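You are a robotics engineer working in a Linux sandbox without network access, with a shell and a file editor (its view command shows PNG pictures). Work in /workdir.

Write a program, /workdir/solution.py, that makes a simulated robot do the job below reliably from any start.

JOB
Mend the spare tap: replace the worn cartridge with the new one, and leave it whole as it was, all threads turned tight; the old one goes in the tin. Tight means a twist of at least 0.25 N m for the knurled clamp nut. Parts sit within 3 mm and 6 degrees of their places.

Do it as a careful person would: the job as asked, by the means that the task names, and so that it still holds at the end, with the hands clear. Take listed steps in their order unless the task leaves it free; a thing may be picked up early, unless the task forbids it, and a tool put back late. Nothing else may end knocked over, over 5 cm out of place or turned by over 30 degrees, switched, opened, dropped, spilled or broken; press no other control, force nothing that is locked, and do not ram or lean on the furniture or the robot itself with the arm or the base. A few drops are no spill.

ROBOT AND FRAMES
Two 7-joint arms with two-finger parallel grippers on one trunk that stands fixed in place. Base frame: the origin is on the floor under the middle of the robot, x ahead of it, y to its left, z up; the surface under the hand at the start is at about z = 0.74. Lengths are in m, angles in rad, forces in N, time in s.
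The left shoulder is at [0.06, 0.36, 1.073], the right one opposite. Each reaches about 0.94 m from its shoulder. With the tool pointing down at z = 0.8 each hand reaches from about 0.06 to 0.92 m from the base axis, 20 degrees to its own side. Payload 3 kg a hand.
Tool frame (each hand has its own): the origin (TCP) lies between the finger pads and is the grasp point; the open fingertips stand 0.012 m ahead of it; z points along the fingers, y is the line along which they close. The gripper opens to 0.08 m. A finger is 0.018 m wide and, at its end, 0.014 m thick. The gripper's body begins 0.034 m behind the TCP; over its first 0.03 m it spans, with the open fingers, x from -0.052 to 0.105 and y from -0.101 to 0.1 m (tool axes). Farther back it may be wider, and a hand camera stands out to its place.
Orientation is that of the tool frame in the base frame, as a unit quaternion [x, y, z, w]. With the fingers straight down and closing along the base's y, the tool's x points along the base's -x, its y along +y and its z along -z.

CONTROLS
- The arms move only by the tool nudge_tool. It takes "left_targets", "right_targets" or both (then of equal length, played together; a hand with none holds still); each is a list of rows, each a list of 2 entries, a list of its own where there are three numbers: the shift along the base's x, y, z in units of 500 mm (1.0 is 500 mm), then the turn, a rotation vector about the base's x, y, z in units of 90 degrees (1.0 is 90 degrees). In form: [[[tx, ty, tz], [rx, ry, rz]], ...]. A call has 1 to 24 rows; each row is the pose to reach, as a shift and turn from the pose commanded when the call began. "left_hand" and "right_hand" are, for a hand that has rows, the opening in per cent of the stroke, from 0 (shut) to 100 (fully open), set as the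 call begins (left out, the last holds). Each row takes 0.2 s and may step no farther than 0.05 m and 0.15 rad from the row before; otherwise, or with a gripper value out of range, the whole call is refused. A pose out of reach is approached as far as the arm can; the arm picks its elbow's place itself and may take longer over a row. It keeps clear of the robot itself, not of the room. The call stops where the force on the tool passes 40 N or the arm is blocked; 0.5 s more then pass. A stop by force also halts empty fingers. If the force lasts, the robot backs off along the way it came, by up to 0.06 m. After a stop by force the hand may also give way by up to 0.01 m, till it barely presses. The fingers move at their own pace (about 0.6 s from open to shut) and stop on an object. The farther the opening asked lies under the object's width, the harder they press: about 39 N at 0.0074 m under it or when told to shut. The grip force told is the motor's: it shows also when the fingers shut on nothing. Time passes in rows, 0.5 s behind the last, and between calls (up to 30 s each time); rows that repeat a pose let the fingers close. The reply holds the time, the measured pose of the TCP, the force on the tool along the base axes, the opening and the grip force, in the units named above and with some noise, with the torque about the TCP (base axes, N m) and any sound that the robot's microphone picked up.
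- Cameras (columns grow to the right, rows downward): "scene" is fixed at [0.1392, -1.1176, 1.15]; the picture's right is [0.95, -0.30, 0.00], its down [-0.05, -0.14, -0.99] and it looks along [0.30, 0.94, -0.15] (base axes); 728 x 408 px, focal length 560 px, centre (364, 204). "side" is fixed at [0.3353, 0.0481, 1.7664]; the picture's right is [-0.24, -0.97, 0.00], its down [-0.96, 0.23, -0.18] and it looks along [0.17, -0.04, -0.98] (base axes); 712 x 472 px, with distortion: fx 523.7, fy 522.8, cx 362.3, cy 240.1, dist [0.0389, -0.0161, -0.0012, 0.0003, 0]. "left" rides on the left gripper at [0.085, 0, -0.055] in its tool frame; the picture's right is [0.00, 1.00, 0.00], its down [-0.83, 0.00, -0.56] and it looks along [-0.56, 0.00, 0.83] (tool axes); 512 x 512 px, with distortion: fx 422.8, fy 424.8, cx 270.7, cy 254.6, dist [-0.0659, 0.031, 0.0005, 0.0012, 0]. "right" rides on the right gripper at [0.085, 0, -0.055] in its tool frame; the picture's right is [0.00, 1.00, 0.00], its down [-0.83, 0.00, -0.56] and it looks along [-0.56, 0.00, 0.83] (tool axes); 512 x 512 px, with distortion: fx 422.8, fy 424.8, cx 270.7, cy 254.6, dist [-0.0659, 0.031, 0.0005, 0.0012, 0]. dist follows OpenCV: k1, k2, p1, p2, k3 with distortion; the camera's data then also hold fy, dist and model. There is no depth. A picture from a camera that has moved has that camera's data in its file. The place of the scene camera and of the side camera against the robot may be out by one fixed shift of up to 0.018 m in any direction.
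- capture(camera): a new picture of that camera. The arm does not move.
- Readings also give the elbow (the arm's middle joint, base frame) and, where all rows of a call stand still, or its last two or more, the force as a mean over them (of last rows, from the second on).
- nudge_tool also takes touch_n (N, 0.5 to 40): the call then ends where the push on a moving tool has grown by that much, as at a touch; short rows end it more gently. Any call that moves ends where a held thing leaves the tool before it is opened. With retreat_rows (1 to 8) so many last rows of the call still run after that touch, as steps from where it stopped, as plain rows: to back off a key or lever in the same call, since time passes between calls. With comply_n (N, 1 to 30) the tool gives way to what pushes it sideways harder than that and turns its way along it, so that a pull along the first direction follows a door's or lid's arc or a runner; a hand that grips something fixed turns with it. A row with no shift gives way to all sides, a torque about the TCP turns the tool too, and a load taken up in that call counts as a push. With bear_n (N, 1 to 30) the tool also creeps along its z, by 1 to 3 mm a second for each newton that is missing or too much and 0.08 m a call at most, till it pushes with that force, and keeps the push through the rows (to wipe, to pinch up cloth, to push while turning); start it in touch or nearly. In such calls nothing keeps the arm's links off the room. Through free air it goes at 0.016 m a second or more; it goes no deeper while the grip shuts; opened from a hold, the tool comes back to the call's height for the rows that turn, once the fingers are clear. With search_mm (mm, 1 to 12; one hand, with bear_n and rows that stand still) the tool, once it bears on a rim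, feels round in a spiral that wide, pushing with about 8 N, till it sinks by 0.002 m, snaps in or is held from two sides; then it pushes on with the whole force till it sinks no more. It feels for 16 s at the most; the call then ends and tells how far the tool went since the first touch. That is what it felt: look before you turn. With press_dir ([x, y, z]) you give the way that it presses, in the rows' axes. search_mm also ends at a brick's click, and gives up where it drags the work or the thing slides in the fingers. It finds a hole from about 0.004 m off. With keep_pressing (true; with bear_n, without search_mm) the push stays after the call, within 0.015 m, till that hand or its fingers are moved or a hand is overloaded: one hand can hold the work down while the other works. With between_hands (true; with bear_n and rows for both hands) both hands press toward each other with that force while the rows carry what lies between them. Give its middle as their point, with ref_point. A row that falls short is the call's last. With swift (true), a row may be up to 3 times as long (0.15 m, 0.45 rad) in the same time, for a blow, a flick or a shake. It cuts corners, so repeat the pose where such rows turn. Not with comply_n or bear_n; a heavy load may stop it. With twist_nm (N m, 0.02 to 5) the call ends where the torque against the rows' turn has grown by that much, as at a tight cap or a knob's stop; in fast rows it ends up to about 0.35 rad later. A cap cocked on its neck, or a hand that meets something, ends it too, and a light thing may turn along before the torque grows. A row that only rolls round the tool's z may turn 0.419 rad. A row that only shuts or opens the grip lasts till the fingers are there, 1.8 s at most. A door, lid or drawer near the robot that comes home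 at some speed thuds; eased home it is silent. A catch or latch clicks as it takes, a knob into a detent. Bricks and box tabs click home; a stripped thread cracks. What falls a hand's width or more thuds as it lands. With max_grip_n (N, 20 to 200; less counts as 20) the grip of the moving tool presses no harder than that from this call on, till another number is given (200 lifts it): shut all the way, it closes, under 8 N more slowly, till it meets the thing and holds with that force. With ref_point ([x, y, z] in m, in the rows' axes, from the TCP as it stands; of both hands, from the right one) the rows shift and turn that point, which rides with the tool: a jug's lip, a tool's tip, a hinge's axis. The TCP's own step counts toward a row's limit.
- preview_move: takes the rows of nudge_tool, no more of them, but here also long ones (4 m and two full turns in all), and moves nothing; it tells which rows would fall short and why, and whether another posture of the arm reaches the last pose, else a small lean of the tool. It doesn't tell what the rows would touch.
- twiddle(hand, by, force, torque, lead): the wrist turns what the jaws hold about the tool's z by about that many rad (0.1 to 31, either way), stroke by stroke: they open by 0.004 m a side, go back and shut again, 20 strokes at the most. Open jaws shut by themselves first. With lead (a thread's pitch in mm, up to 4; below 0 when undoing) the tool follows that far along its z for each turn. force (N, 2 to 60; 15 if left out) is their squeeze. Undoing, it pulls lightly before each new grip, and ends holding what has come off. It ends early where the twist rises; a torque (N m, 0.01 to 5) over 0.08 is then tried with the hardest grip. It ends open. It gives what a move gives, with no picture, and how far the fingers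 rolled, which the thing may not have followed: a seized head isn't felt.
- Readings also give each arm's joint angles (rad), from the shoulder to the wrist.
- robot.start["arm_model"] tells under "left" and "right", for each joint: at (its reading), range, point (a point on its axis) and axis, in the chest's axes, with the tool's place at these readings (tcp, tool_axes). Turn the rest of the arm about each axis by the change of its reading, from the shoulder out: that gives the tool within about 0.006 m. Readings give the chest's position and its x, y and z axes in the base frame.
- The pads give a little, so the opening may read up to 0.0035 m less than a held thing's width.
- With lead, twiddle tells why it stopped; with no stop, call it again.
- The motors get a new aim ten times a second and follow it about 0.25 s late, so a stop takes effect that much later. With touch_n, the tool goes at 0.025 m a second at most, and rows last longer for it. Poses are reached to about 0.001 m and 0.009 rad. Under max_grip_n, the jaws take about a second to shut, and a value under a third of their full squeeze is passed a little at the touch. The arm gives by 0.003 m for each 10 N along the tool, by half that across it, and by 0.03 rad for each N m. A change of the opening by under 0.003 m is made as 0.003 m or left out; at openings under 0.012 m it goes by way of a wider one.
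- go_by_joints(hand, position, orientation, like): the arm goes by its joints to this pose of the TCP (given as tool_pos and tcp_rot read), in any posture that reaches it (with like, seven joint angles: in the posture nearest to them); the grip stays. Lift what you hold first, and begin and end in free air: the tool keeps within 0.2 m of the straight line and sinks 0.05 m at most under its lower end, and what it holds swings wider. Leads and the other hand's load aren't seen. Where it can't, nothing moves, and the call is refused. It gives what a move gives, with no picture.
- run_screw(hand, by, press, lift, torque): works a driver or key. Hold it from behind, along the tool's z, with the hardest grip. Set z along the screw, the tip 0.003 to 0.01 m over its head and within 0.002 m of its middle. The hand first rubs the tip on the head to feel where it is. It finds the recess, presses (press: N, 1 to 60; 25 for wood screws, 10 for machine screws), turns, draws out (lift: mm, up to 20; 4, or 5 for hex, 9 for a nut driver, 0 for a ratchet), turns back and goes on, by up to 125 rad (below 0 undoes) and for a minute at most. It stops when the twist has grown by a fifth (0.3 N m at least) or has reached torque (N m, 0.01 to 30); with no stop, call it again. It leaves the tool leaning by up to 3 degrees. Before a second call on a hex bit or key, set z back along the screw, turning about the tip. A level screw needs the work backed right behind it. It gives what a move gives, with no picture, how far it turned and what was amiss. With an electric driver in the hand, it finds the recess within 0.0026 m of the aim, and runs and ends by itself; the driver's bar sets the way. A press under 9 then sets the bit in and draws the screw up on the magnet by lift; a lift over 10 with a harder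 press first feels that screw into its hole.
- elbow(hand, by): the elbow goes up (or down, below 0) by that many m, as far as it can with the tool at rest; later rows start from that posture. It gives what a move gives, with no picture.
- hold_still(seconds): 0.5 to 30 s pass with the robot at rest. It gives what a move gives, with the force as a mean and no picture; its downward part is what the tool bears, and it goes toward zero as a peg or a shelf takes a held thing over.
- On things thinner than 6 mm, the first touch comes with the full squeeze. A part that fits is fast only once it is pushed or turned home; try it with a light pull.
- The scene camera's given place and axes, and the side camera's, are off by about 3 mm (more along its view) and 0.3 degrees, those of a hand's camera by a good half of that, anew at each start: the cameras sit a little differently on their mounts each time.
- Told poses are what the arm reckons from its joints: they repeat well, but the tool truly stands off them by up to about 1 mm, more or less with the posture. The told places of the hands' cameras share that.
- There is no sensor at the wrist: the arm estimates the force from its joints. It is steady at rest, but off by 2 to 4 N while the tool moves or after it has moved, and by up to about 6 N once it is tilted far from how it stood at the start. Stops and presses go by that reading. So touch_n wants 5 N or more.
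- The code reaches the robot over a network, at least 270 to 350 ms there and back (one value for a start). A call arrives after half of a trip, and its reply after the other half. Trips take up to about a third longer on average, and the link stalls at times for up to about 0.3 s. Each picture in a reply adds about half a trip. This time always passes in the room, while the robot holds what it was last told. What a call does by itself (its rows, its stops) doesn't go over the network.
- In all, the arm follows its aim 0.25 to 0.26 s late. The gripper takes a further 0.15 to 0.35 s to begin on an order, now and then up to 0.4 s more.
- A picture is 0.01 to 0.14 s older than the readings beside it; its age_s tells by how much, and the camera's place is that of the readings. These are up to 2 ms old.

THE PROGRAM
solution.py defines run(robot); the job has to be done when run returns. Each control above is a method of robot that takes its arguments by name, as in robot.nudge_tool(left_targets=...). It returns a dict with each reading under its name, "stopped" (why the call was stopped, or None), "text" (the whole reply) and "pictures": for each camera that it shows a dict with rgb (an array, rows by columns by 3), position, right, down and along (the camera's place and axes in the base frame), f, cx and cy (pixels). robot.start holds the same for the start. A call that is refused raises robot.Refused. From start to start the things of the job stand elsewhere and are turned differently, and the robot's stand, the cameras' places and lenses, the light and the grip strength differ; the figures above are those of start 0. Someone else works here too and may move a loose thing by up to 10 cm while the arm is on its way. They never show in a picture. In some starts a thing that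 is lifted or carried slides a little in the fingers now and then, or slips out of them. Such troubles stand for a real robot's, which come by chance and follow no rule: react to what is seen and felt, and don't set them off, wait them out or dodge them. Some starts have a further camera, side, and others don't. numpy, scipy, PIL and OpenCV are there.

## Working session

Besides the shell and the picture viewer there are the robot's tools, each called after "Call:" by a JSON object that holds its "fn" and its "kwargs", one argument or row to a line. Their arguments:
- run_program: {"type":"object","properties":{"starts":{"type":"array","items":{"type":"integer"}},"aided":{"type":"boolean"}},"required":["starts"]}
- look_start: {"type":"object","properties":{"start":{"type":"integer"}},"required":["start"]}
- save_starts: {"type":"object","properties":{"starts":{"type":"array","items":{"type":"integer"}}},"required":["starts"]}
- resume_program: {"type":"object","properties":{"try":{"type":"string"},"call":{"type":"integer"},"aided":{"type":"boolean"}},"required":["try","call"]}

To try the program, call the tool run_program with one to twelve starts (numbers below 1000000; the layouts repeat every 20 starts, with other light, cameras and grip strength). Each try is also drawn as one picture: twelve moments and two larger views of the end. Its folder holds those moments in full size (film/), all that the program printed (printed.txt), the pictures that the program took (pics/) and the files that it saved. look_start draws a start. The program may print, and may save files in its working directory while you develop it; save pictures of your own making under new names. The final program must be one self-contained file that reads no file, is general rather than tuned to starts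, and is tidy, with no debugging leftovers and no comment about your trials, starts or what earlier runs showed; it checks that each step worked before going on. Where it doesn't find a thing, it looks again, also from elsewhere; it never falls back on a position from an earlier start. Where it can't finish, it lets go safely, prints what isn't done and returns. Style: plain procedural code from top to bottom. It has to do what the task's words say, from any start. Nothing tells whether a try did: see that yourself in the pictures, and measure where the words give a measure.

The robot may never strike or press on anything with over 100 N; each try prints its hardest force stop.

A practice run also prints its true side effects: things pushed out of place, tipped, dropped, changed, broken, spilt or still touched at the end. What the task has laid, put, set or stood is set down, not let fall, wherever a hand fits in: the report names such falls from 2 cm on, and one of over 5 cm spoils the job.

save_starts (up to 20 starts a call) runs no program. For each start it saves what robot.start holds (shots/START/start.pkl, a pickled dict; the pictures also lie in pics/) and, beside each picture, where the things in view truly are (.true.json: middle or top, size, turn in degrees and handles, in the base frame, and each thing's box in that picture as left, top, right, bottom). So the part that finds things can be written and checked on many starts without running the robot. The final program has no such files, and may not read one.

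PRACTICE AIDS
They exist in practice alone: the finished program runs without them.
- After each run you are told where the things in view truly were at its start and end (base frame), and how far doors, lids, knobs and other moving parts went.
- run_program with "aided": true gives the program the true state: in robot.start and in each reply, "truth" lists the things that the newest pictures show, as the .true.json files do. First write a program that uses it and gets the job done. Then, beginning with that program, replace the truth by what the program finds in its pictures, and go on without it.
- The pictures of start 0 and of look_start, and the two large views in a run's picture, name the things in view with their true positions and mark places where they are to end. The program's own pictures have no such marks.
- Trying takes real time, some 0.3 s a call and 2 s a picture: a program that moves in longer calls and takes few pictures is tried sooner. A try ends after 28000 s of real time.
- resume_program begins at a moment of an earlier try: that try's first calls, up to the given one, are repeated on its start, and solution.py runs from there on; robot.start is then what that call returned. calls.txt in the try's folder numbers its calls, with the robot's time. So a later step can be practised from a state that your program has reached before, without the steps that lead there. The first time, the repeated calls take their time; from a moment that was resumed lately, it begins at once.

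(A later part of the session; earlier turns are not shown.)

Call:
{"fn": "run_program", "kwargs": {
  "starts": [21,22,23,27,29,30,31,32,33,34],
  "aided": true
}}

```text
start 21: the program ran to its end; ended at 1058 s after 598 calls; force stops 0; side effects: none; picture: runs/025_start21/film.png
truly, at the start (base frame, m): new cartridge middle [0.664, 0.03, 0.776], turned 111.0 degrees; dome cover middle [0.583, -0.05, 0.842], turned -90.0 degrees; spare tap lever middle [0.55, -0.05, 0.876], turned -90.0 degrees; scrap tray top [0.514, 0.106, 0.744], turned -175.0 degrees; swivel spout middle [0.531, 0.232, 0.825], turned -90.0 degrees; filter housing middle [0.673, 0.33, 0.798], turned -90.0 degrees; filter housing middle [0.673, 0.24, 0.798], turned -90.0 degrees; filter housing middle [0.673, 0.42, 0.798], turned -90.0 degrees; spout holder middle [0.548, 0.232, 0.751], turned -90.0 degrees; filter base middle [0.553, 0.46, 0.763], turned -90.0 degrees; carbon cartridge middle [0.673, 0.537, 0.795], turned -90.0 degrees; centring ring middle [0.433, 0.322, 0.746], turned -90.0 degrees; centring ring middle [0.433, 0.244, 0.746], turned -90.0 degrees; leaflet middle [0.867, 0.46, 0.873], turned -90.0 degrees; centring ring middle [0.433, 0.4, 0.746], turned -90.0 degrees; tin middle [0.514, 0.106, 0.753], turned -175.0 degrees
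truly, at the end (base frame, m): new cartridge middle [0.583, -0.05, 0.841], turned 111.0 degrees; knurled clamp nut middle [0.583, -0.05, 0.839], turned -58.0 degrees; dome cover middle [0.583, -0.05, 0.842], turned -93.0 degrees; spare tap lever middle [0.55, -0.05, 0.876], turned -91.0 degrees; worn cartridge middle [0.514, 0.104, 0.78], turned -63.0 degrees; scrap tray top [0.514, 0.106, 0.744], turned -175.0 degrees; centring ring middle [0.433, 0.4, 0.746], turned -90.0 degrees; centring ring middle [0.433, 0.322, 0.746], turned -90.0 degrees; swivel spout middle [0.531, 0.232, 0.825], turned -90.0 degrees; housing seal middle [0.433, 0.501, 0.743], turned -90.0 degrees; centring ring middle [0.433, 0.244, 0.746], turned -90.0 degrees; filter base middle [0.553, 0.46, 0.763], turned -90.0 degrees; housing seal middle [0.433, 0.588, 0.743], turned -90.0 degrees; filter housing middle [0.673, 0.42, 0.798], turned -90.0 degrees; spout holder middle [0.548, 0.232, 0.751], turned -90.0 degrees; filter housing middle [0.673, 0.33, 0.798], turned -90.0 degrees
truly, parts that move: brown pizza box left lid wing turns from 90 (shut) to 0 (open) degrees: 0 at the start, 0 to 0 on the way, 0 at the end; brown pizza box lid flap turns from 90 (shut) to 0 (open) degrees: 0 at the start, 0 to 0 on the way, 0 at the end; brown pizza box lid turns from 90 (shut) to 0 (open) degrees: 0 at the start, 0 to 0 on the way, 0 at the end; brown pizza box right lid wing turns from 90 (shut) to 0 (open) degrees: 0 at the start, 0 to 0 on the way, 0 at the end
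The tap is mended, and the worn cartridge is in the tin.

start 22: the program ran to its end; ended at 1117 s after 609 calls; force stops 1, the hardest at 40 N; side effects: none; picture: runs/025_start22/film.png
truly, at the start (base frame, m): new cartridge middle [0.535, 0.181, 0.776], turned 178.0 degrees; dome cover middle [0.483, 0.05, 0.842], turned -90.0 degrees; spare tap lever middle [0.45, 0.05, 0.876], turned -90.0 degrees; scrap tray top [0.548, -0.085, 0.744], turned -90.0 degrees; swivel spout middle [0.43, 0.332, 0.825], turned -90.0 degrees; filter housing middle [0.573, 0.34, 0.798], turned -90.0 degrees; brown pizza box lid flap middle [0.635, -0.281, 0.741], turned to 0.0 degrees (shut 90.0, open 0.0); filter housing middle [0.573, 0.43, 0.798], turned -90.0 degrees; tin middle [0.548, -0.085, 0.753], turned -90.0 degrees; spout holder middle [0.448, 0.332, 0.751], turned -90.0 degrees; centring ring middle [0.333, 0.344, 0.746], turned -90.0 degrees; brown pizza box lid middle [0.635, -0.393, 0.741], turned to 0.0 degrees (shut 90.0, open 0.0); filter housing middle [0.573, 0.52, 0.798], turned -90.0 degrees; brown pizza box right lid wing middle [0.742, -0.39, 0.741], turned to 0.0 degrees (shut 90.0, open 0.0); leaflet middle [0.792, 0.109, 0.873], turned -87.0 degrees; centring ring middle [0.333, 0.422, 0.746], turned -90.0 degrees
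truly, at the end (base frame, m): new cartridge middle [0.483, 0.05, 0.841], turned 178.0 degrees; knurled clamp nut middle [0.483, 0.05, 0.839], turned -97.0 degrees; dome cover middle [0.483, 0.05, 0.842], turned -81.0 degrees; spare tap lever middle [0.342, 0.164, 0.753], turned -180.0 degrees; worn cartridge middle [0.548, -0.084, 0.78], turned -96.0 degrees; scrap tray top [0.548, -0.085, 0.744], turned -90.0 degrees; swivel spout middle [0.43, 0.332, 0.825], turned -90.0 degrees; centring ring middle [0.333, 0.422, 0.746], turned -90.0 degrees; centring ring middle [0.333, 0.344, 0.746], turned -90.0 degrees; filter housing middle [0.573, 0.43, 0.798], turned -90.0 degrees; centring ring middle [0.333, 0.5, 0.746], turned -90.0 degrees; filter housing middle [0.573, 0.34, 0.798], turned -90.0 degrees; spout holder middle [0.448, 0.332, 0.751], turned -90.0 degrees; filter housing middle [0.573, 0.52, 0.798], turned -90.0 degrees; filter base middle [0.453, 0.56, 0.763], turned -90.0 degrees; brown pizza box left lid wing middle [0.528, -0.39, 0.741], turned to 0.0 degrees (shut 90.0, open 0.0)
truly, parts that move: brown pizza box lid flap turns from 90 (shut) to 0 (open) degrees: 0 at the start, 0 to 0 on the way, 0 at the end; brown pizza box lid turns from 90 (shut) to 0 (open) degrees: 0 at the start, 0 to 0 on the way, 0 at the end; brown pizza box right lid wing turns from 90 (shut) to 0 (open) degrees: 0 at the start, 0 to 0 on the way, 0 at the end; brown pizza box left lid wing turns from 90 (shut) to 0 (open) degrees: 0 at the start, 0 to 0 on the way, 0 at the end; brown pizza box left back ear turns from 90 (shut) to 0 (open) degrees: 0 at the start, 0 to 0 on the way, 0 at the end; brown pizza box left side turns from 90 (shut) to 0 (open) degrees: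 0 at the start, 0 to 0 on the way, 0 at the end; brown pizza box back wall turns from 90 (shut) to 0 (open) degrees: -0 at the start, -0 to -0 on the way, -0 at the end
Stopped: the lever could not be gripped. Not done: fit the lever.

start 23: the program ran to its end; ended at 461 s after 263 calls; force stops 1, the hardest at 42 N; side effects: none; picture: runs/025_start23/film.png
truly, at the start (base frame, m): new cartridge middle [0.541, 0.124, 0.776], turned 71.0 degrees; dome cover middle [0.483, 0.0, 0.842], turned -90.0 degrees; spare tap lever middle [0.45, 0.0, 0.876], turned -90.0 degrees; scrap tray top [0.548, -0.135, 0.744], turned -90.0 degrees; filter housing middle [0.573, 0.29, 0.798], turned -90.0 degrees; swivel spout middle [0.43, 0.282, 0.825], turned -90.0 degrees; filter housing middle [0.573, 0.38, 0.798], turned -90.0 degrees; spout holder middle [0.448, 0.282, 0.751], turned -90.0 degrees; filter housing middle [0.573, 0.47, 0.798], turned -90.0 degrees; leaflet middle [0.792, -0.005, 0.873], turned -98.0 degrees; tin middle [0.548, -0.135, 0.753], turned -90.0 degrees; centring ring middle [0.333, 0.294, 0.746], turned -90.0 degrees; brown pizza box lid flap middle [0.635, -0.331, 0.741], turned to 0.0 degrees (shut 90.0, open 0.0); leaflet middle [0.767, 0.51, 0.873], turned -90.0 degrees
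truly, at the end (base frame, m): new cartridge middle [0.482, 0.0, 0.841], turned 68.0 degrees; knurled clamp nut middle [0.577, -0.152, 0.766], turned -21.0 degrees; dome cover middle [0.353, 0.04, 0.759], turned -51.0 degrees; spare tap lever middle [0.39, 0.162, 0.753], turned -135.0 degrees; worn cartridge middle [0.523, -0.122, 0.766], turned -172.0 degrees; scrap tray top [0.55, -0.136, 0.744], turned -91.0 degrees; swivel spout middle [0.43, 0.282, 0.825], turned -90.0 degrees; centring ring middle [0.333, 0.372, 0.746], turned -90.0 degrees; centring ring middle [0.333, 0.45, 0.746], turned -90.0 degrees; filter housing middle [0.573, 0.38, 0.798], turned -90.0 degrees; centring ring middle [0.333, 0.294, 0.746], turned -90.0 degrees; filter housing middle [0.573, 0.47, 0.798], turned -90.0 degrees; filter base middle [0.453, 0.51, 0.763], turned -90.0 degrees; filter housing middle [0.573, 0.29, 0.798], turned -90.0 degrees; spout holder middle [0.448, 0.282, 0.751], turned -90.0 degrees; housing seal middle [0.333, 0.551, 0.743], turned -90.0 degrees
truly, parts that move: brown pizza box lid flap turns from 90 (shut) to 0 (open) degrees: 0 at the start, 0 to 0 on the way, 0 at the end; brown pizza box left lid wing turns from 90 (shut) to 0 (open) degrees: 0 at the start, 0 to 0 on the way, 0 at the end; brown pizza box left back ear turns from 90 (shut) to 0 (open) degrees: 0 at the start, 0 to 0 on the way, 0 at the end; brown pizza box lid turns from 90 (shut) to 0 (open) degrees: 0 at the start, 0 to 0 on the way, 0 at the end; brown pizza box right lid wing turns from 90 (shut) to 0 (open) degrees: 0 at the start, 0 to 0 on the way, 0 at the end; brown pizza box back wall turns from 90 (shut) to 0 (open) degrees: -0 at the start, -0 to -0 on the way, -0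 at the end
Stopped: the arm was stopped on its way. Not done: fit the clamp nut, fit the dome cover, fit the lever.

start 27: the program ran to its end; ended at 847 s after 505 calls; force stops 0; side effects: none; picture: runs/025_start27/film.png
truly, at the start (base frame, m): new cartridge middle [0.608, 0.23, 0.776], turned -172.0 degrees; dome cover middle [0.533, 0.05, 0.842], turned -90.0 degrees; spare tap lever middle [0.5, 0.05, 0.876], turned -90.0 degrees; scrap tray top [0.598, -0.085, 0.744], turned -90.0 degrees; swivel spout middle [0.48, 0.332, 0.825], turned -90.0 degrees; filter housing middle [0.623, 0.34, 0.798], turned -90.0 degrees; filter housing middle [0.623, 0.43, 0.798], turned -90.0 degrees; spout holder middle [0.498, 0.332, 0.751], turned -90.0 degrees; tin middle [0.598, -0.085, 0.753], turned -90.0 degrees; filter housing middle [0.623, 0.52, 0.798], turned -90.0 degrees
truly, at the end (base frame, m): new cartridge middle [0.533, 0.05, 0.841], turned 169.0 degrees; dome cover middle [0.533, 0.05, 0.842], turned -77.0 degrees; spare tap lever middle [0.5, 0.05, 0.876], turned -90.0 degrees; worn cartridge middle [0.599, -0.084, 0.78], turned -92.0 degrees; scrap tray top [0.598, -0.085, 0.744], turned -90.0 degrees; swivel spout middle [0.48, 0.332, 0.825], turned -90.0 degrees; centring ring middle [0.383, 0.422, 0.746], turned -90.0 degrees; centring ring middle [0.383, 0.344, 0.746], turned -90.0 degrees; centring ring middle [0.383, 0.5, 0.746], turned -90.0 degrees; spout holder middle [0.498, 0.332, 0.751], turned -90.0 degrees; filter housing middle [0.623, 0.43, 0.798], turned -90.0 degrees; filter housing middle [0.623, 0.34, 0.798], turned -90.0 degrees; filter base middle [0.503, 0.56, 0.763], turned -90.0 degrees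; housing seal middle [0.383, 0.601, 0.743], turned -90.0 degrees; filter housing middle [0.623, 0.52, 0.798], turned -90.0 degrees; brown pizza box left lid wing middle [0.578, -0.39, 0.741], turned to 0.0 degrees (shut 90.0, open 0.0)
truly, parts that move: brown pizza box left lid wing turns from 90 (shut) to 0 (open) degrees: 0 at the start, 0 to 0 on the way, 0 at the end; brown pizza box left back ear turns from 90 (shut) to 0 (open) degrees: 0 at the start, 0 to 0 on the way, 0 at the end; brown pizza box lid flap turns from 90 (shut) to 0 (open) degrees: 0 at the start, 0 to 0 on the way, 0 at the end; brown pizza box lid turns from 90 (shut) to 0 (open) degrees: 0 at the start, 0 to 0 on the way, 0 at the end; brown pizza box right lid wing turns from 90 (shut) to 0 (open) degrees: 0 at the start, 0 to 0 on the way, 0 at the end; brown pizza box back wall turns from 90 (shut) to 0 (open) degrees: -0 at the start, -0 to -0 on the way, -0 at the end
The tap is mended, and the worn cartridge is in the tin.

start 29: the program ran to its end; ended at 1176 s after 711 calls; force stops 0; side effects: none; picture: runs/025_start29/film.png
truly, at the start (base frame, m): new cartridge middle [0.508, 0.205, 0.776], turned 115.0 degrees; dome cover middle [0.483, 0.05, 0.842], turned -90.0 degrees; spare tap lever middle [0.45, 0.05, 0.876], turned -90.0 degrees; scrap tray top [0.548, -0.085, 0.744], turned -90.0 degrees; tin middle [0.548, -0.085, 0.753], turned -90.0 degrees; swivel spout middle [0.431, 0.332, 0.825], turned -90.0 degrees; filter housing middle [0.573, 0.34, 0.798], turned -90.0 degrees; brown pizza box lid flap middle [0.635, -0.281, 0.741], turned to 0.0 degrees (shut 90.0, open 0.0); filter housing middle [0.573, 0.43, 0.798], turned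 -90.0 degrees; brown pizza box left lid wing middle [0.528, -0.39, 0.741], turned to 0.0 degrees (shut 90.0, open 0.0); brown pizza box lid middle [0.635, -0.393, 0.741], turned to 0.0 degrees (shut 90.0, open 0.0); filter housing middle [0.573, 0.52, 0.798], turned -90.0 degrees; leaflet middle [0.776, 0.058, 0.873], turned -97.0 degrees; spout holder middle [0.448, 0.332, 0.751], turned -90.0 degrees; brown pizza box right lid wing middle [0.742, -0.39, 0.741], turned to 0.0 degrees (shut 90.0, open 0.0)
truly, at the end (base frame, m): new cartridge middle [0.483, 0.05, 0.841], turned 113.0 degrees; dome cover middle [0.483, 0.05, 0.842], turned -93.0 degrees; spare tap lever middle [0.45, 0.05, 0.876], turned -90.0 degrees; worn cartridge middle [0.548, -0.086, 0.78], turned -95.0 degrees; scrap tray top [0.548, -0.085, 0.744], turned -90.0 degrees; swivel spout middle [0.431, 0.332, 0.825], turned -90.0 degrees; centring ring middle [0.333, 0.422, 0.746], turned -90.0 degrees; centring ring middle [0.333, 0.344, 0.746], turned -90.0 degrees; filter housing middle [0.573, 0.43, 0.798], turned -90.0 degrees; filter housing middle [0.573, 0.34, 0.798], turned -90.0 degrees; spout holder middle [0.448, 0.332, 0.751], turned -90.0 degrees; filter housing middle [0.573, 0.52, 0.798], turned -90.0 degrees; filter base middle [0.453, 0.56, 0.763], turned -90.0 degrees; brown pizza box left lid wing middle [0.528, -0.39, 0.741], turned to 0.0 degrees (shut 90.0, open 0.0); brown pizza box left back ear middle [0.519, -0.51, 0.741], turned to 0.0 degrees (shut 90.0, open 0.0); carbon cartridge middle [0.573, 0.637, 0.795], turned -90.0 degrees
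truly, parts that move: brown pizza box lid flap turns from 90 (shut) to 0 (open) degrees: 0 at the start, 0 to 0 on the way, 0 at the end; brown pizza box left lid wing turns from 90 (shut) to 0 (open) degrees: 0 at the start, 0 to 0 on the way, 0 at the end; brown pizza box lid turns from 90 (shut) to 0 (open) degrees: 0 at the start, 0 to 0 on the way, 0 at the end; brown pizza box right lid wing turns from 90 (shut) to 0 (open) degrees: 0 at the start, 0 to 0 on the way, 0 at the end; brown pizza box back wall turns from 90 (shut) to 0 (open) degrees: -0 at the start, -0 to -0 on the way, -0 at the end; brown pizza box left side turns from 90 (shut) to 0 (open) degrees: 0 at the start, 0 to 0 on the way, 0 at the end; brown pizza box left back ear turns from 90 (shut) to 0 (open) degrees: 0 at the start, 0 to 0 on the way, 0 at the end
The tap is mended, and the worn cartridge is in the tin.

start 30: the program ran to its end; ended at 647 s after 370 calls; force stops 0; side effects: none; picture: runs/025_start30/film.png
truly, at the start (base frame, m): new cartridge middle [0.495, 0.173, 0.776], turned 71.0 degrees; dome cover middle [0.483, 0.0, 0.842], turned -90.0 degrees; spare tap lever middle [0.45, 0.0, 0.876], turned -90.0 degrees; scrap tray top [0.548, -0.135, 0.744], turned -90.0 degrees; brown pizza box lid flap middle [0.635, -0.331, 0.741], turned to 0.0 degrees (shut 90.0, open 0.0); filter housing middle [0.573, 0.29, 0.798], turned -90.0 degrees; tin middle [0.548, -0.135, 0.753], turned -90.0 degrees; swivel spout middle [0.43, 0.282, 0.825], turned -90.0 degrees; filter housing middle [0.573, 0.38, 0.798], turned -90.0 degrees; leaflet middle [0.759, 0.016, 0.873], turned -82.0 degrees; brown pizza box lid middle [0.635, -0.443, 0.741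], turned to 0.0 degrees (shut 90.0, open 0.0); brown pizza box right lid wing middle [0.742, -0.44, 0.741], turned to 0.0 degrees (shut 90.0, open 0.0); brown pizza box left lid wing middle [0.529, -0.44, 0.741], turned to 0.0 degrees (shut 90.0, open 0.0); filter housing middle [0.573, 0.47, 0.798], turned -90.0 degrees; spout holder middle [0.448, 0.282, 0.751], turned -90.0 degrees
truly, at the end (base frame, m): new cartridge middle [0.483, 0.0, 0.841], turned 70.0 degrees; dome cover middle [0.483, 0.0, 0.842], turned -44.0 degrees; spare tap lever middle [0.45, 0.0, 0.876], turned -90.0 degrees; worn cartridge middle [0.548, -0.134, 0.78], turned -89.0 degrees; scrap tray top [0.548, -0.135, 0.744], turned -90.0 degrees; swivel spout middle [0.43, 0.282, 0.825], turned -90.0 degrees; centring ring middle [0.333, 0.372, 0.746], turned -90.0 degrees; centring ring middle [0.333, 0.45, 0.746], turned -90.0 degrees; filter housing middle [0.573, 0.38, 0.798], turned -90.0 degrees; centring ring middle [0.333, 0.294, 0.746], turned -90.0 degrees; filter housing middle [0.573, 0.47, 0.798], turned -90.0 degrees; filter base middle [0.453, 0.51, 0.763], turned -90.0 degrees; filter housing middle [0.573, 0.29, 0.798], turned -90.0 degrees; spout holder middle [0.448, 0.282, 0.751], turned -90.0 degrees; housing seal middle [0.333, 0.551, 0.743], turned -90.0 degrees; brown pizza box left lid wing middle [0.529, -0.44, 0.741], turned to 0.0 degrees (shut 90.0, open 0.0)
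truly, parts that move: brown pizza box lid flap turns from 90 (shut) to 0 (open) degrees: 0 at the start, 0 to 0 on the way, 0 at the end; brown pizza box lid turns from 90 (shut) to 0 (open) degrees: 0 at the start, 0 to 0 on the way, 0 at the end; brown pizza box right lid wing turns from 90 (shut) to 0 (open) degrees: 0 at the start, 0 to 0 on the way, 0 at the end; brown pizza box left lid wing turns from 90 (shut) to 0 (open) degrees: 0 at the start, 0 to 0 on the way, 0 at the end; brown pizza box left back ear turns from 90 (shut) to 0 (open) degrees: 0 at the start, 0 to 0 on the way, 0 at the end; brown pizza box back wall turns from 90 (shut) to 0 (open) degrees: -0 at the start, -0 to -0 on the way, -0 at the end
The tap is mended, and the worn cartridge is in the tin.

start 31: the program ran to its end; ended at 661 s after 370 calls; force stops 0; side effects: none; picture: runs/025_start31/film.png
truly, at the start (base frame, m): new cartridge middle [0.423, 0.196, 0.776], turned 10.0 degrees; dome cover middle [0.483, 0.1, 0.842], turned -90.0 degrees; spare tap lever middle [0.45, 0.1, 0.876], turned -90.0 degrees; scrap tray top [0.548, -0.035, 0.744], turned -90.0 degrees; swivel spout middle [0.43, 0.382, 0.825], turned -90.0 degrees; filter housing middle [0.573, 0.39, 0.798], turned -90.0 degrees; filter housing middle [0.573, 0.48, 0.798], turned -90.0 degrees; filter housing middle [0.573, 0.57, 0.798], turned -90.0 degrees; spout holder middle [0.448, 0.382, 0.751], turned -90.0 degrees; tin middle [0.548, -0.035, 0.753], turned -90.0 degrees; centring ring middle [0.333, 0.394, 0.746], turned -90.0 degrees; centring ring middle [0.333, 0.472, 0.746], turned -90.0 degrees; filter base middle [0.453, 0.61, 0.763], turned -90.0 degrees;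 brown pizza box lid flap middle [0.635, -0.231, 0.741], turned to 0.0 degrees (shut 90.0, open 0.0); centring ring middle [0.333, 0.55, 0.746], turned -90.0 degrees; carbon cartridge middle [0.573, 0.687, 0.795], turned -90.0 degrees
truly, at the end (base frame, m): new cartridge middle [0.483, 0.1, 0.841], turned 10.0 degrees; dome cover middle [0.483, 0.1, 0.842], turned -51.0 degrees; spare tap lever middle [0.45, 0.1, 0.876], turned -90.0 degrees; worn cartridge middle [0.549, -0.036, 0.78], turned -83.0 degrees; scrap tray top [0.548, -0.035, 0.744], turned -90.0 degrees; swivel spout middle [0.43, 0.382, 0.825], turned -90.0 degrees; centring ring middle [0.333, 0.394, 0.746], turned -90.0 degrees; centring ring middle [0.333, 0.472, 0.746], turned -90.0 degrees; filter housing middle [0.573, 0.39, 0.798], turned -90.0 degrees; spout holder middle [0.448, 0.382, 0.751], turned -90.0 degrees; filter housing middle [0.573, 0.48, 0.798], turned -90.0 degrees; centring ring middle [0.333, 0.55, 0.746], turned -90.0 degrees; brown pizza box left back ear middle [0.519, -0.46, 0.741], turned to 0.0 degrees (shut 90.0, open 0.0); brown pizza box left lid wing middle [0.528, -0.34, 0.741], turned to 0.0 degrees (shut 90.0, open 0.0); filter housing middle [0.573, 0.57, 0.798], turned -90.0 degrees; filter base middle [0.453, 0.61, 0.763], turned -90.0 degrees
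truly, parts that move: brown pizza box lid flap turns from 90 (shut) to 0 (open) degrees: 0 at the start, 0 to 0 on the way, 0 at the end; brown pizza box left lid wing turns from 90 (shut) to 0 (open) degrees: 0 at the start, 0 to 0 on the way, 0 at the end; brown pizza box left back ear turns from 90 (shut) to 0 (open) degrees: 0 at the start, 0 to 0 on the way, 0 at the end; brown pizza box lid turns from 90 (shut) to 0 (open) degrees: 0 at the start, 0 to 0 on the way, 0 at the end; brown pizza box back wall turns from 90 (shut) to 0 (open) degrees: -0 at the start, -0 to -0 on the way, -0 at the end; brown pizza box left side turns from 90 (shut) to 0 (open) degrees: 0 at the start, 0 to 0 on the way, 0 at the end; brown pizza box right lid wing turns from 90 (shut) to 0 (open) degrees: 0 at the start, 0 to 0 on the way, 0 at the end
The tap is mended, and the worn cartridge is in the tin.

start 32: the program ran to its end; ended at 837 s after 488 calls; force stops 0; side effects: none; picture: runs/025_start32/film.png
truly, at the start (base frame, m): new cartridge middle [0.554, 0.099, 0.776], turned -168.0 degrees; dome cover middle [0.583, 0.0, 0.842], turned -90.0 degrees; spare tap lever middle [0.55, 0.0, 0.876], turned -90.0 degrees; scrap tray top [0.648, -0.135, 0.744], turned -90.0 degrees; swivel spout middle [0.53, 0.282, 0.825], turned -90.0 degrees; tin middle [0.648, -0.135, 0.753], turned -90.0 degrees; brown pizza box lid flap middle [0.735, -0.331, 0.741], turned to 0.0 degrees (shut 90.0, open 0.0); filter housing middle [0.673, 0.29, 0.798], turned -90.0 degrees; brown pizza box left lid wing middle [0.629, -0.44, 0.741], turned to 0.0 degrees (shut 90.0, open 0.0); spout holder middle [0.548, 0.282, 0.751], turned -90.0 degrees; centring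 ring middle [0.433, 0.294, 0.746], turned -90.0 degrees; brown pizza box lid middle [0.735, -0.443, 0.741], turned to 0.0 degrees (shut 90.0, open 0.0); filter housing middle [0.673, 0.38, 0.798], turned -90.0 degrees; centring ring middle [0.433, 0.372, 0.746], turned -90.0 degrees
truly, at the end (base frame, m): new cartridge middle [0.583, 0.0, 0.841], turned -168.0 degrees; dome cover middle [0.583, 0.0, 0.842], turned -170.0 degrees; spare tap lever middle [0.55, 0.0, 0.876], turned -89.0 degrees; worn cartridge middle [0.648, -0.136, 0.78], turned -95.0 degrees; scrap tray top [0.648, -0.135, 0.744], turned -90.0 degrees; swivel spout middle [0.53, 0.282, 0.825], turned -90.0 degrees; centring ring middle [0.433, 0.372, 0.746], turned -90.0 degrees; centring ring middle [0.433, 0.45, 0.746], turned -90.0 degrees; centring ring middle [0.433, 0.294, 0.746], turned -90.0 degrees; housing seal middle [0.433, 0.551, 0.743], turned -90.0 degrees; filter base middle [0.553, 0.51, 0.763], turned -90.0 degrees; spout holder middle [0.548, 0.282, 0.751], turned -90.0 degrees; filter housing middle [0.673, 0.38, 0.798], turned -90.0 degrees; housing seal middle [0.433, 0.638, 0.743], turned -90.0 degrees; filter housing middle [0.673, 0.47, 0.798], turned -90.0 degrees; filter housing middle [0.673, 0.29, 0.798], turned -90.0 degrees
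truly, parts that move: brown pizza box lid flap turns from 90 (shut) to 0 (open) degrees: 0 at the start, 0 to 0 on the way, 0 at the end; brown pizza box left lid wing turns from 90 (shut) to 0 (open) degrees: 0 at the start, 0 to 0 on the way, 0 at the end; brown pizza box lid turns from 90 (shut) to 0 (open) degrees: 0 at the start, 0 to 0 on the way, 0 at the end; brown pizza box right lid wing turns from 90 (shut) to 0 (open) degrees: 0 at the start, 0 to 0 on the way, 0 at the end; brown pizza box left back ear turns from 90 (shut) to 0 (open) degrees: 0 at the start, 0 to 0 on the way, 0 at the end
The tap is mended, and the worn cartridge is in the tin.

start 33: the program ran to its end; ended at 899 s after 513 calls; force stops 0; side effects: none; picture: runs/025_start33/film.png
truly, at the start (base frame, m): new cartridge middle [0.589, 0.13, 0.776], turned -166.0 degrees; dome cover middle [0.483, 0.1, 0.842], turned -90.0 degrees; spare tap lever middle [0.45, 0.1, 0.876], turned -90.0 degrees; scrap tray top [0.548, -0.035, 0.744], turned -90.0 degrees; swivel spout middle [0.43, 0.382, 0.825], turned -90.0 degrees; tin middle [0.548, -0.035, 0.753], turned -90.0 degrees; filter housing middle [0.573, 0.39, 0.798], turned -90.0 degrees; brown pizza box lid flap middle [0.635, -0.231, 0.741], turned to 0.0 degrees (shut 90.0, open 0.0); spout holder middle [0.448, 0.382, 0.751], turned -90.0 degrees; leaflet middle [0.759, 0.095, 0.873], turned -96.0 degrees; filter housing middle [0.573, 0.48, 0.798], turned -90.0 degrees; centring ring middle [0.333, 0.394, 0.746], turned -90.0 degrees; brown pizza box left lid wing middle [0.528, -0.34, 0.741], turned to 0.0 degrees (shut 90.0, open 0.0); brown pizza box lid middle [0.635, -0.343, 0.741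], turned to 0.0 degrees (shut 90.0, open 0.0); centring ring middle [0.333, 0.472, 0.746], turned -90.0 degrees; filter housing middle [0.573, 0.57, 0.798], turned -90.0 degrees
truly, at the end (base frame, m): new cartridge middle [0.483, 0.1, 0.841], turned -126.0 degrees; dome cover middle [0.483, 0.1, 0.842], turned -73.0 degrees; spare tap lever middle [0.45, 0.1, 0.876], turned -90.0 degrees; worn cartridge middle [0.549, -0.036, 0.78], turned -73.0 degrees; scrap tray top [0.548, -0.035, 0.744], turned -90.0 degrees; swivel spout middle [0.43, 0.382, 0.825], turned -90.0 degrees; centring ring middle [0.333, 0.394, 0.746], turned -90.0 degrees; centring ring middle [0.333, 0.472, 0.746], turned -90.0 degrees; filter housing middle [0.573, 0.39, 0.798], turned -90.0 degrees; spout holder middle [0.448, 0.382, 0.751], turned -90.0 degrees; filter housing middle [0.573, 0.48, 0.798], turned -90.0 degrees; centring ring middle [0.333, 0.55, 0.746], turned -90.0 degrees; brown pizza box left back ear middle [0.519, -0.46, 0.741], turned to 0.0 degrees (shut 90.0, open 0.0); brown pizza box left lid wing middle [0.528, -0.34, 0.741], turned to 0.0 degrees (shut 90.0, open 0.0); filter housing middle [0.573, 0.57, 0.798], turned -90.0 degrees; filter base middle [0.453, 0.61, 0.763], turned -90.0 degrees
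truly, parts that move: brown pizza box lid flap turns from 90 (shut) to 0 (open) degrees: 0 at the start, 0 to 0 on the way, 0 at the end; brown pizza box left lid wing turns from 90 (shut) to 0 (open) degrees: 0 at the start, 0 to 0 on the way, 0 at the end; brown pizza box lid turns from 90 (shut) to 0 (open) degrees: 0 at the start, 0 to 0 on the way, 0 at the end; brown pizza box right lid wing turns from 90 (shut) to 0 (open) degrees: 0 at the start, 0 to 0 on the way, 0 at the end; brown pizza box left back ear turns from 90 (shut) to 0 (open) degrees: 0 at the start, 0 to 0 on the way, 0 at the end; brown pizza box left side turns from 90 (shut) to 0 (open) degrees: 0 at the start, 0 to 0 on the way, 0 at the end; brown pizza box back wall turns from 90 (shut) to 0 (open) degrees: -0 at the start, -0 to -0 on the way, -0 at the end
The tap is mended, and the worn cartridge is in the tin.

start 34: the program ran to its end; ended at 520 s after 319 calls; force stops 0; side effects: none; picture: runs/025_start34/film.png
truly, at the start (base frame, m): new cartridge middle [0.705, -0.059, 0.776], turned -121.0 degrees; dome cover middle [0.583, -0.1, 0.842], turned -90.0 degrees; spare tap lever middle [0.55, -0.1, 0.876], turned -90.0 degrees; scrap tray top [0.479, -0.124, 0.744], turned -89.0 degrees; swivel spout middle [0.531, 0.182, 0.825], turned -90.0 degrees; filter housing middle [0.673, 0.19, 0.798], turned -90.0 degrees; filter housing middle [0.673, 0.28, 0.798], turned -90.0 degrees; spout holder middle [0.548, 0.182, 0.751], turned -90.0 degrees; filter housing middle [0.673, 0.37, 0.798], turned -90.0 degrees; leaflet middle [0.869, -0.06, 0.873], turned -96.0 degrees; centring ring middle [0.433, 0.194, 0.746], turned -90.0 degrees; centring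 ring middle [0.433, 0.272, 0.746], turned -90.0 degrees; tin middle [0.479, -0.124, 0.753], turned -89.0 degrees; brown pizza box lid flap middle [0.735, -0.431, 0.741], turned to 0.0 degrees (shut 90.0, open 0.0); brown pizza box left lid wing middle [0.628, -0.54, 0.741], turned to 0.0 degrees (shut 90.0, open 0.0); leaflet middle [0.867, 0.41, 0.873], turned -90.0 degrees
truly, at the end (base frame, m): new cartridge middle [0.705, -0.059, 0.776], turned -121.0 degrees; knurled clamp nut middle [0.625, -0.238, 0.753], turned 180.0 degrees; dome cover middle [0.614, 0.041, 0.759], turned -101.0 degrees; spare tap lever middle [0.479, 0.016, 0.753], turned -44.0 degrees; worn cartridge middle [0.479, -0.124, 0.78], turned -102.0 degrees; scrap tray top [0.479, -0.124, 0.744], turned -89.0 degrees; centring ring middle [0.433, 0.35, 0.746], turned -90.0 degrees; housing seal middle [0.433, 0.451, 0.743], turned -90.0 degrees; centring ring middle [0.433, 0.272, 0.746], turned -90.0 degrees; housing seal middle [0.433, 0.538, 0.743], turned -90.0 degrees; filter base middle [0.553, 0.41, 0.763], turned -90.0 degrees; swivel spout middle [0.531, 0.182, 0.825], turned -90.0 degrees; centring ring middle [0.433, 0.194, 0.746], turned -90.0 degrees; housing seal middle [0.433, 0.625, 0.743], turned -90.0 degrees; filter housing middle [0.673, 0.37, 0.798], turned -90.0 degrees; filter housing middle [0.673, 0.28, 0.798], turned -90.0 degrees
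truly, parts that move: brown pizza box lid flap turns from 90 (shut) to 0 (open) degrees: 0 at the start, 0 to 0 on the way, 0 at the end; brown pizza box left lid wing turns from 90 (shut) to 0 (open) degrees: 0 at the start, 0 to 0 on the way, 0 at the end; brown pizza box lid turns from 90 (shut) to 0 (open) degrees: 0 at the start, 0 to 0 on the way, 0 at the end; brown pizza box right lid wing turns from 90 (shut) to 0 (open) degrees: 0 at the start, 0 to 0 on the way, 0 at the end
Stopped: the new cartridge could not be gripped. Not done: fit the new cartridge, fit the clamp nut, fit the dome cover, fit the lever.
```

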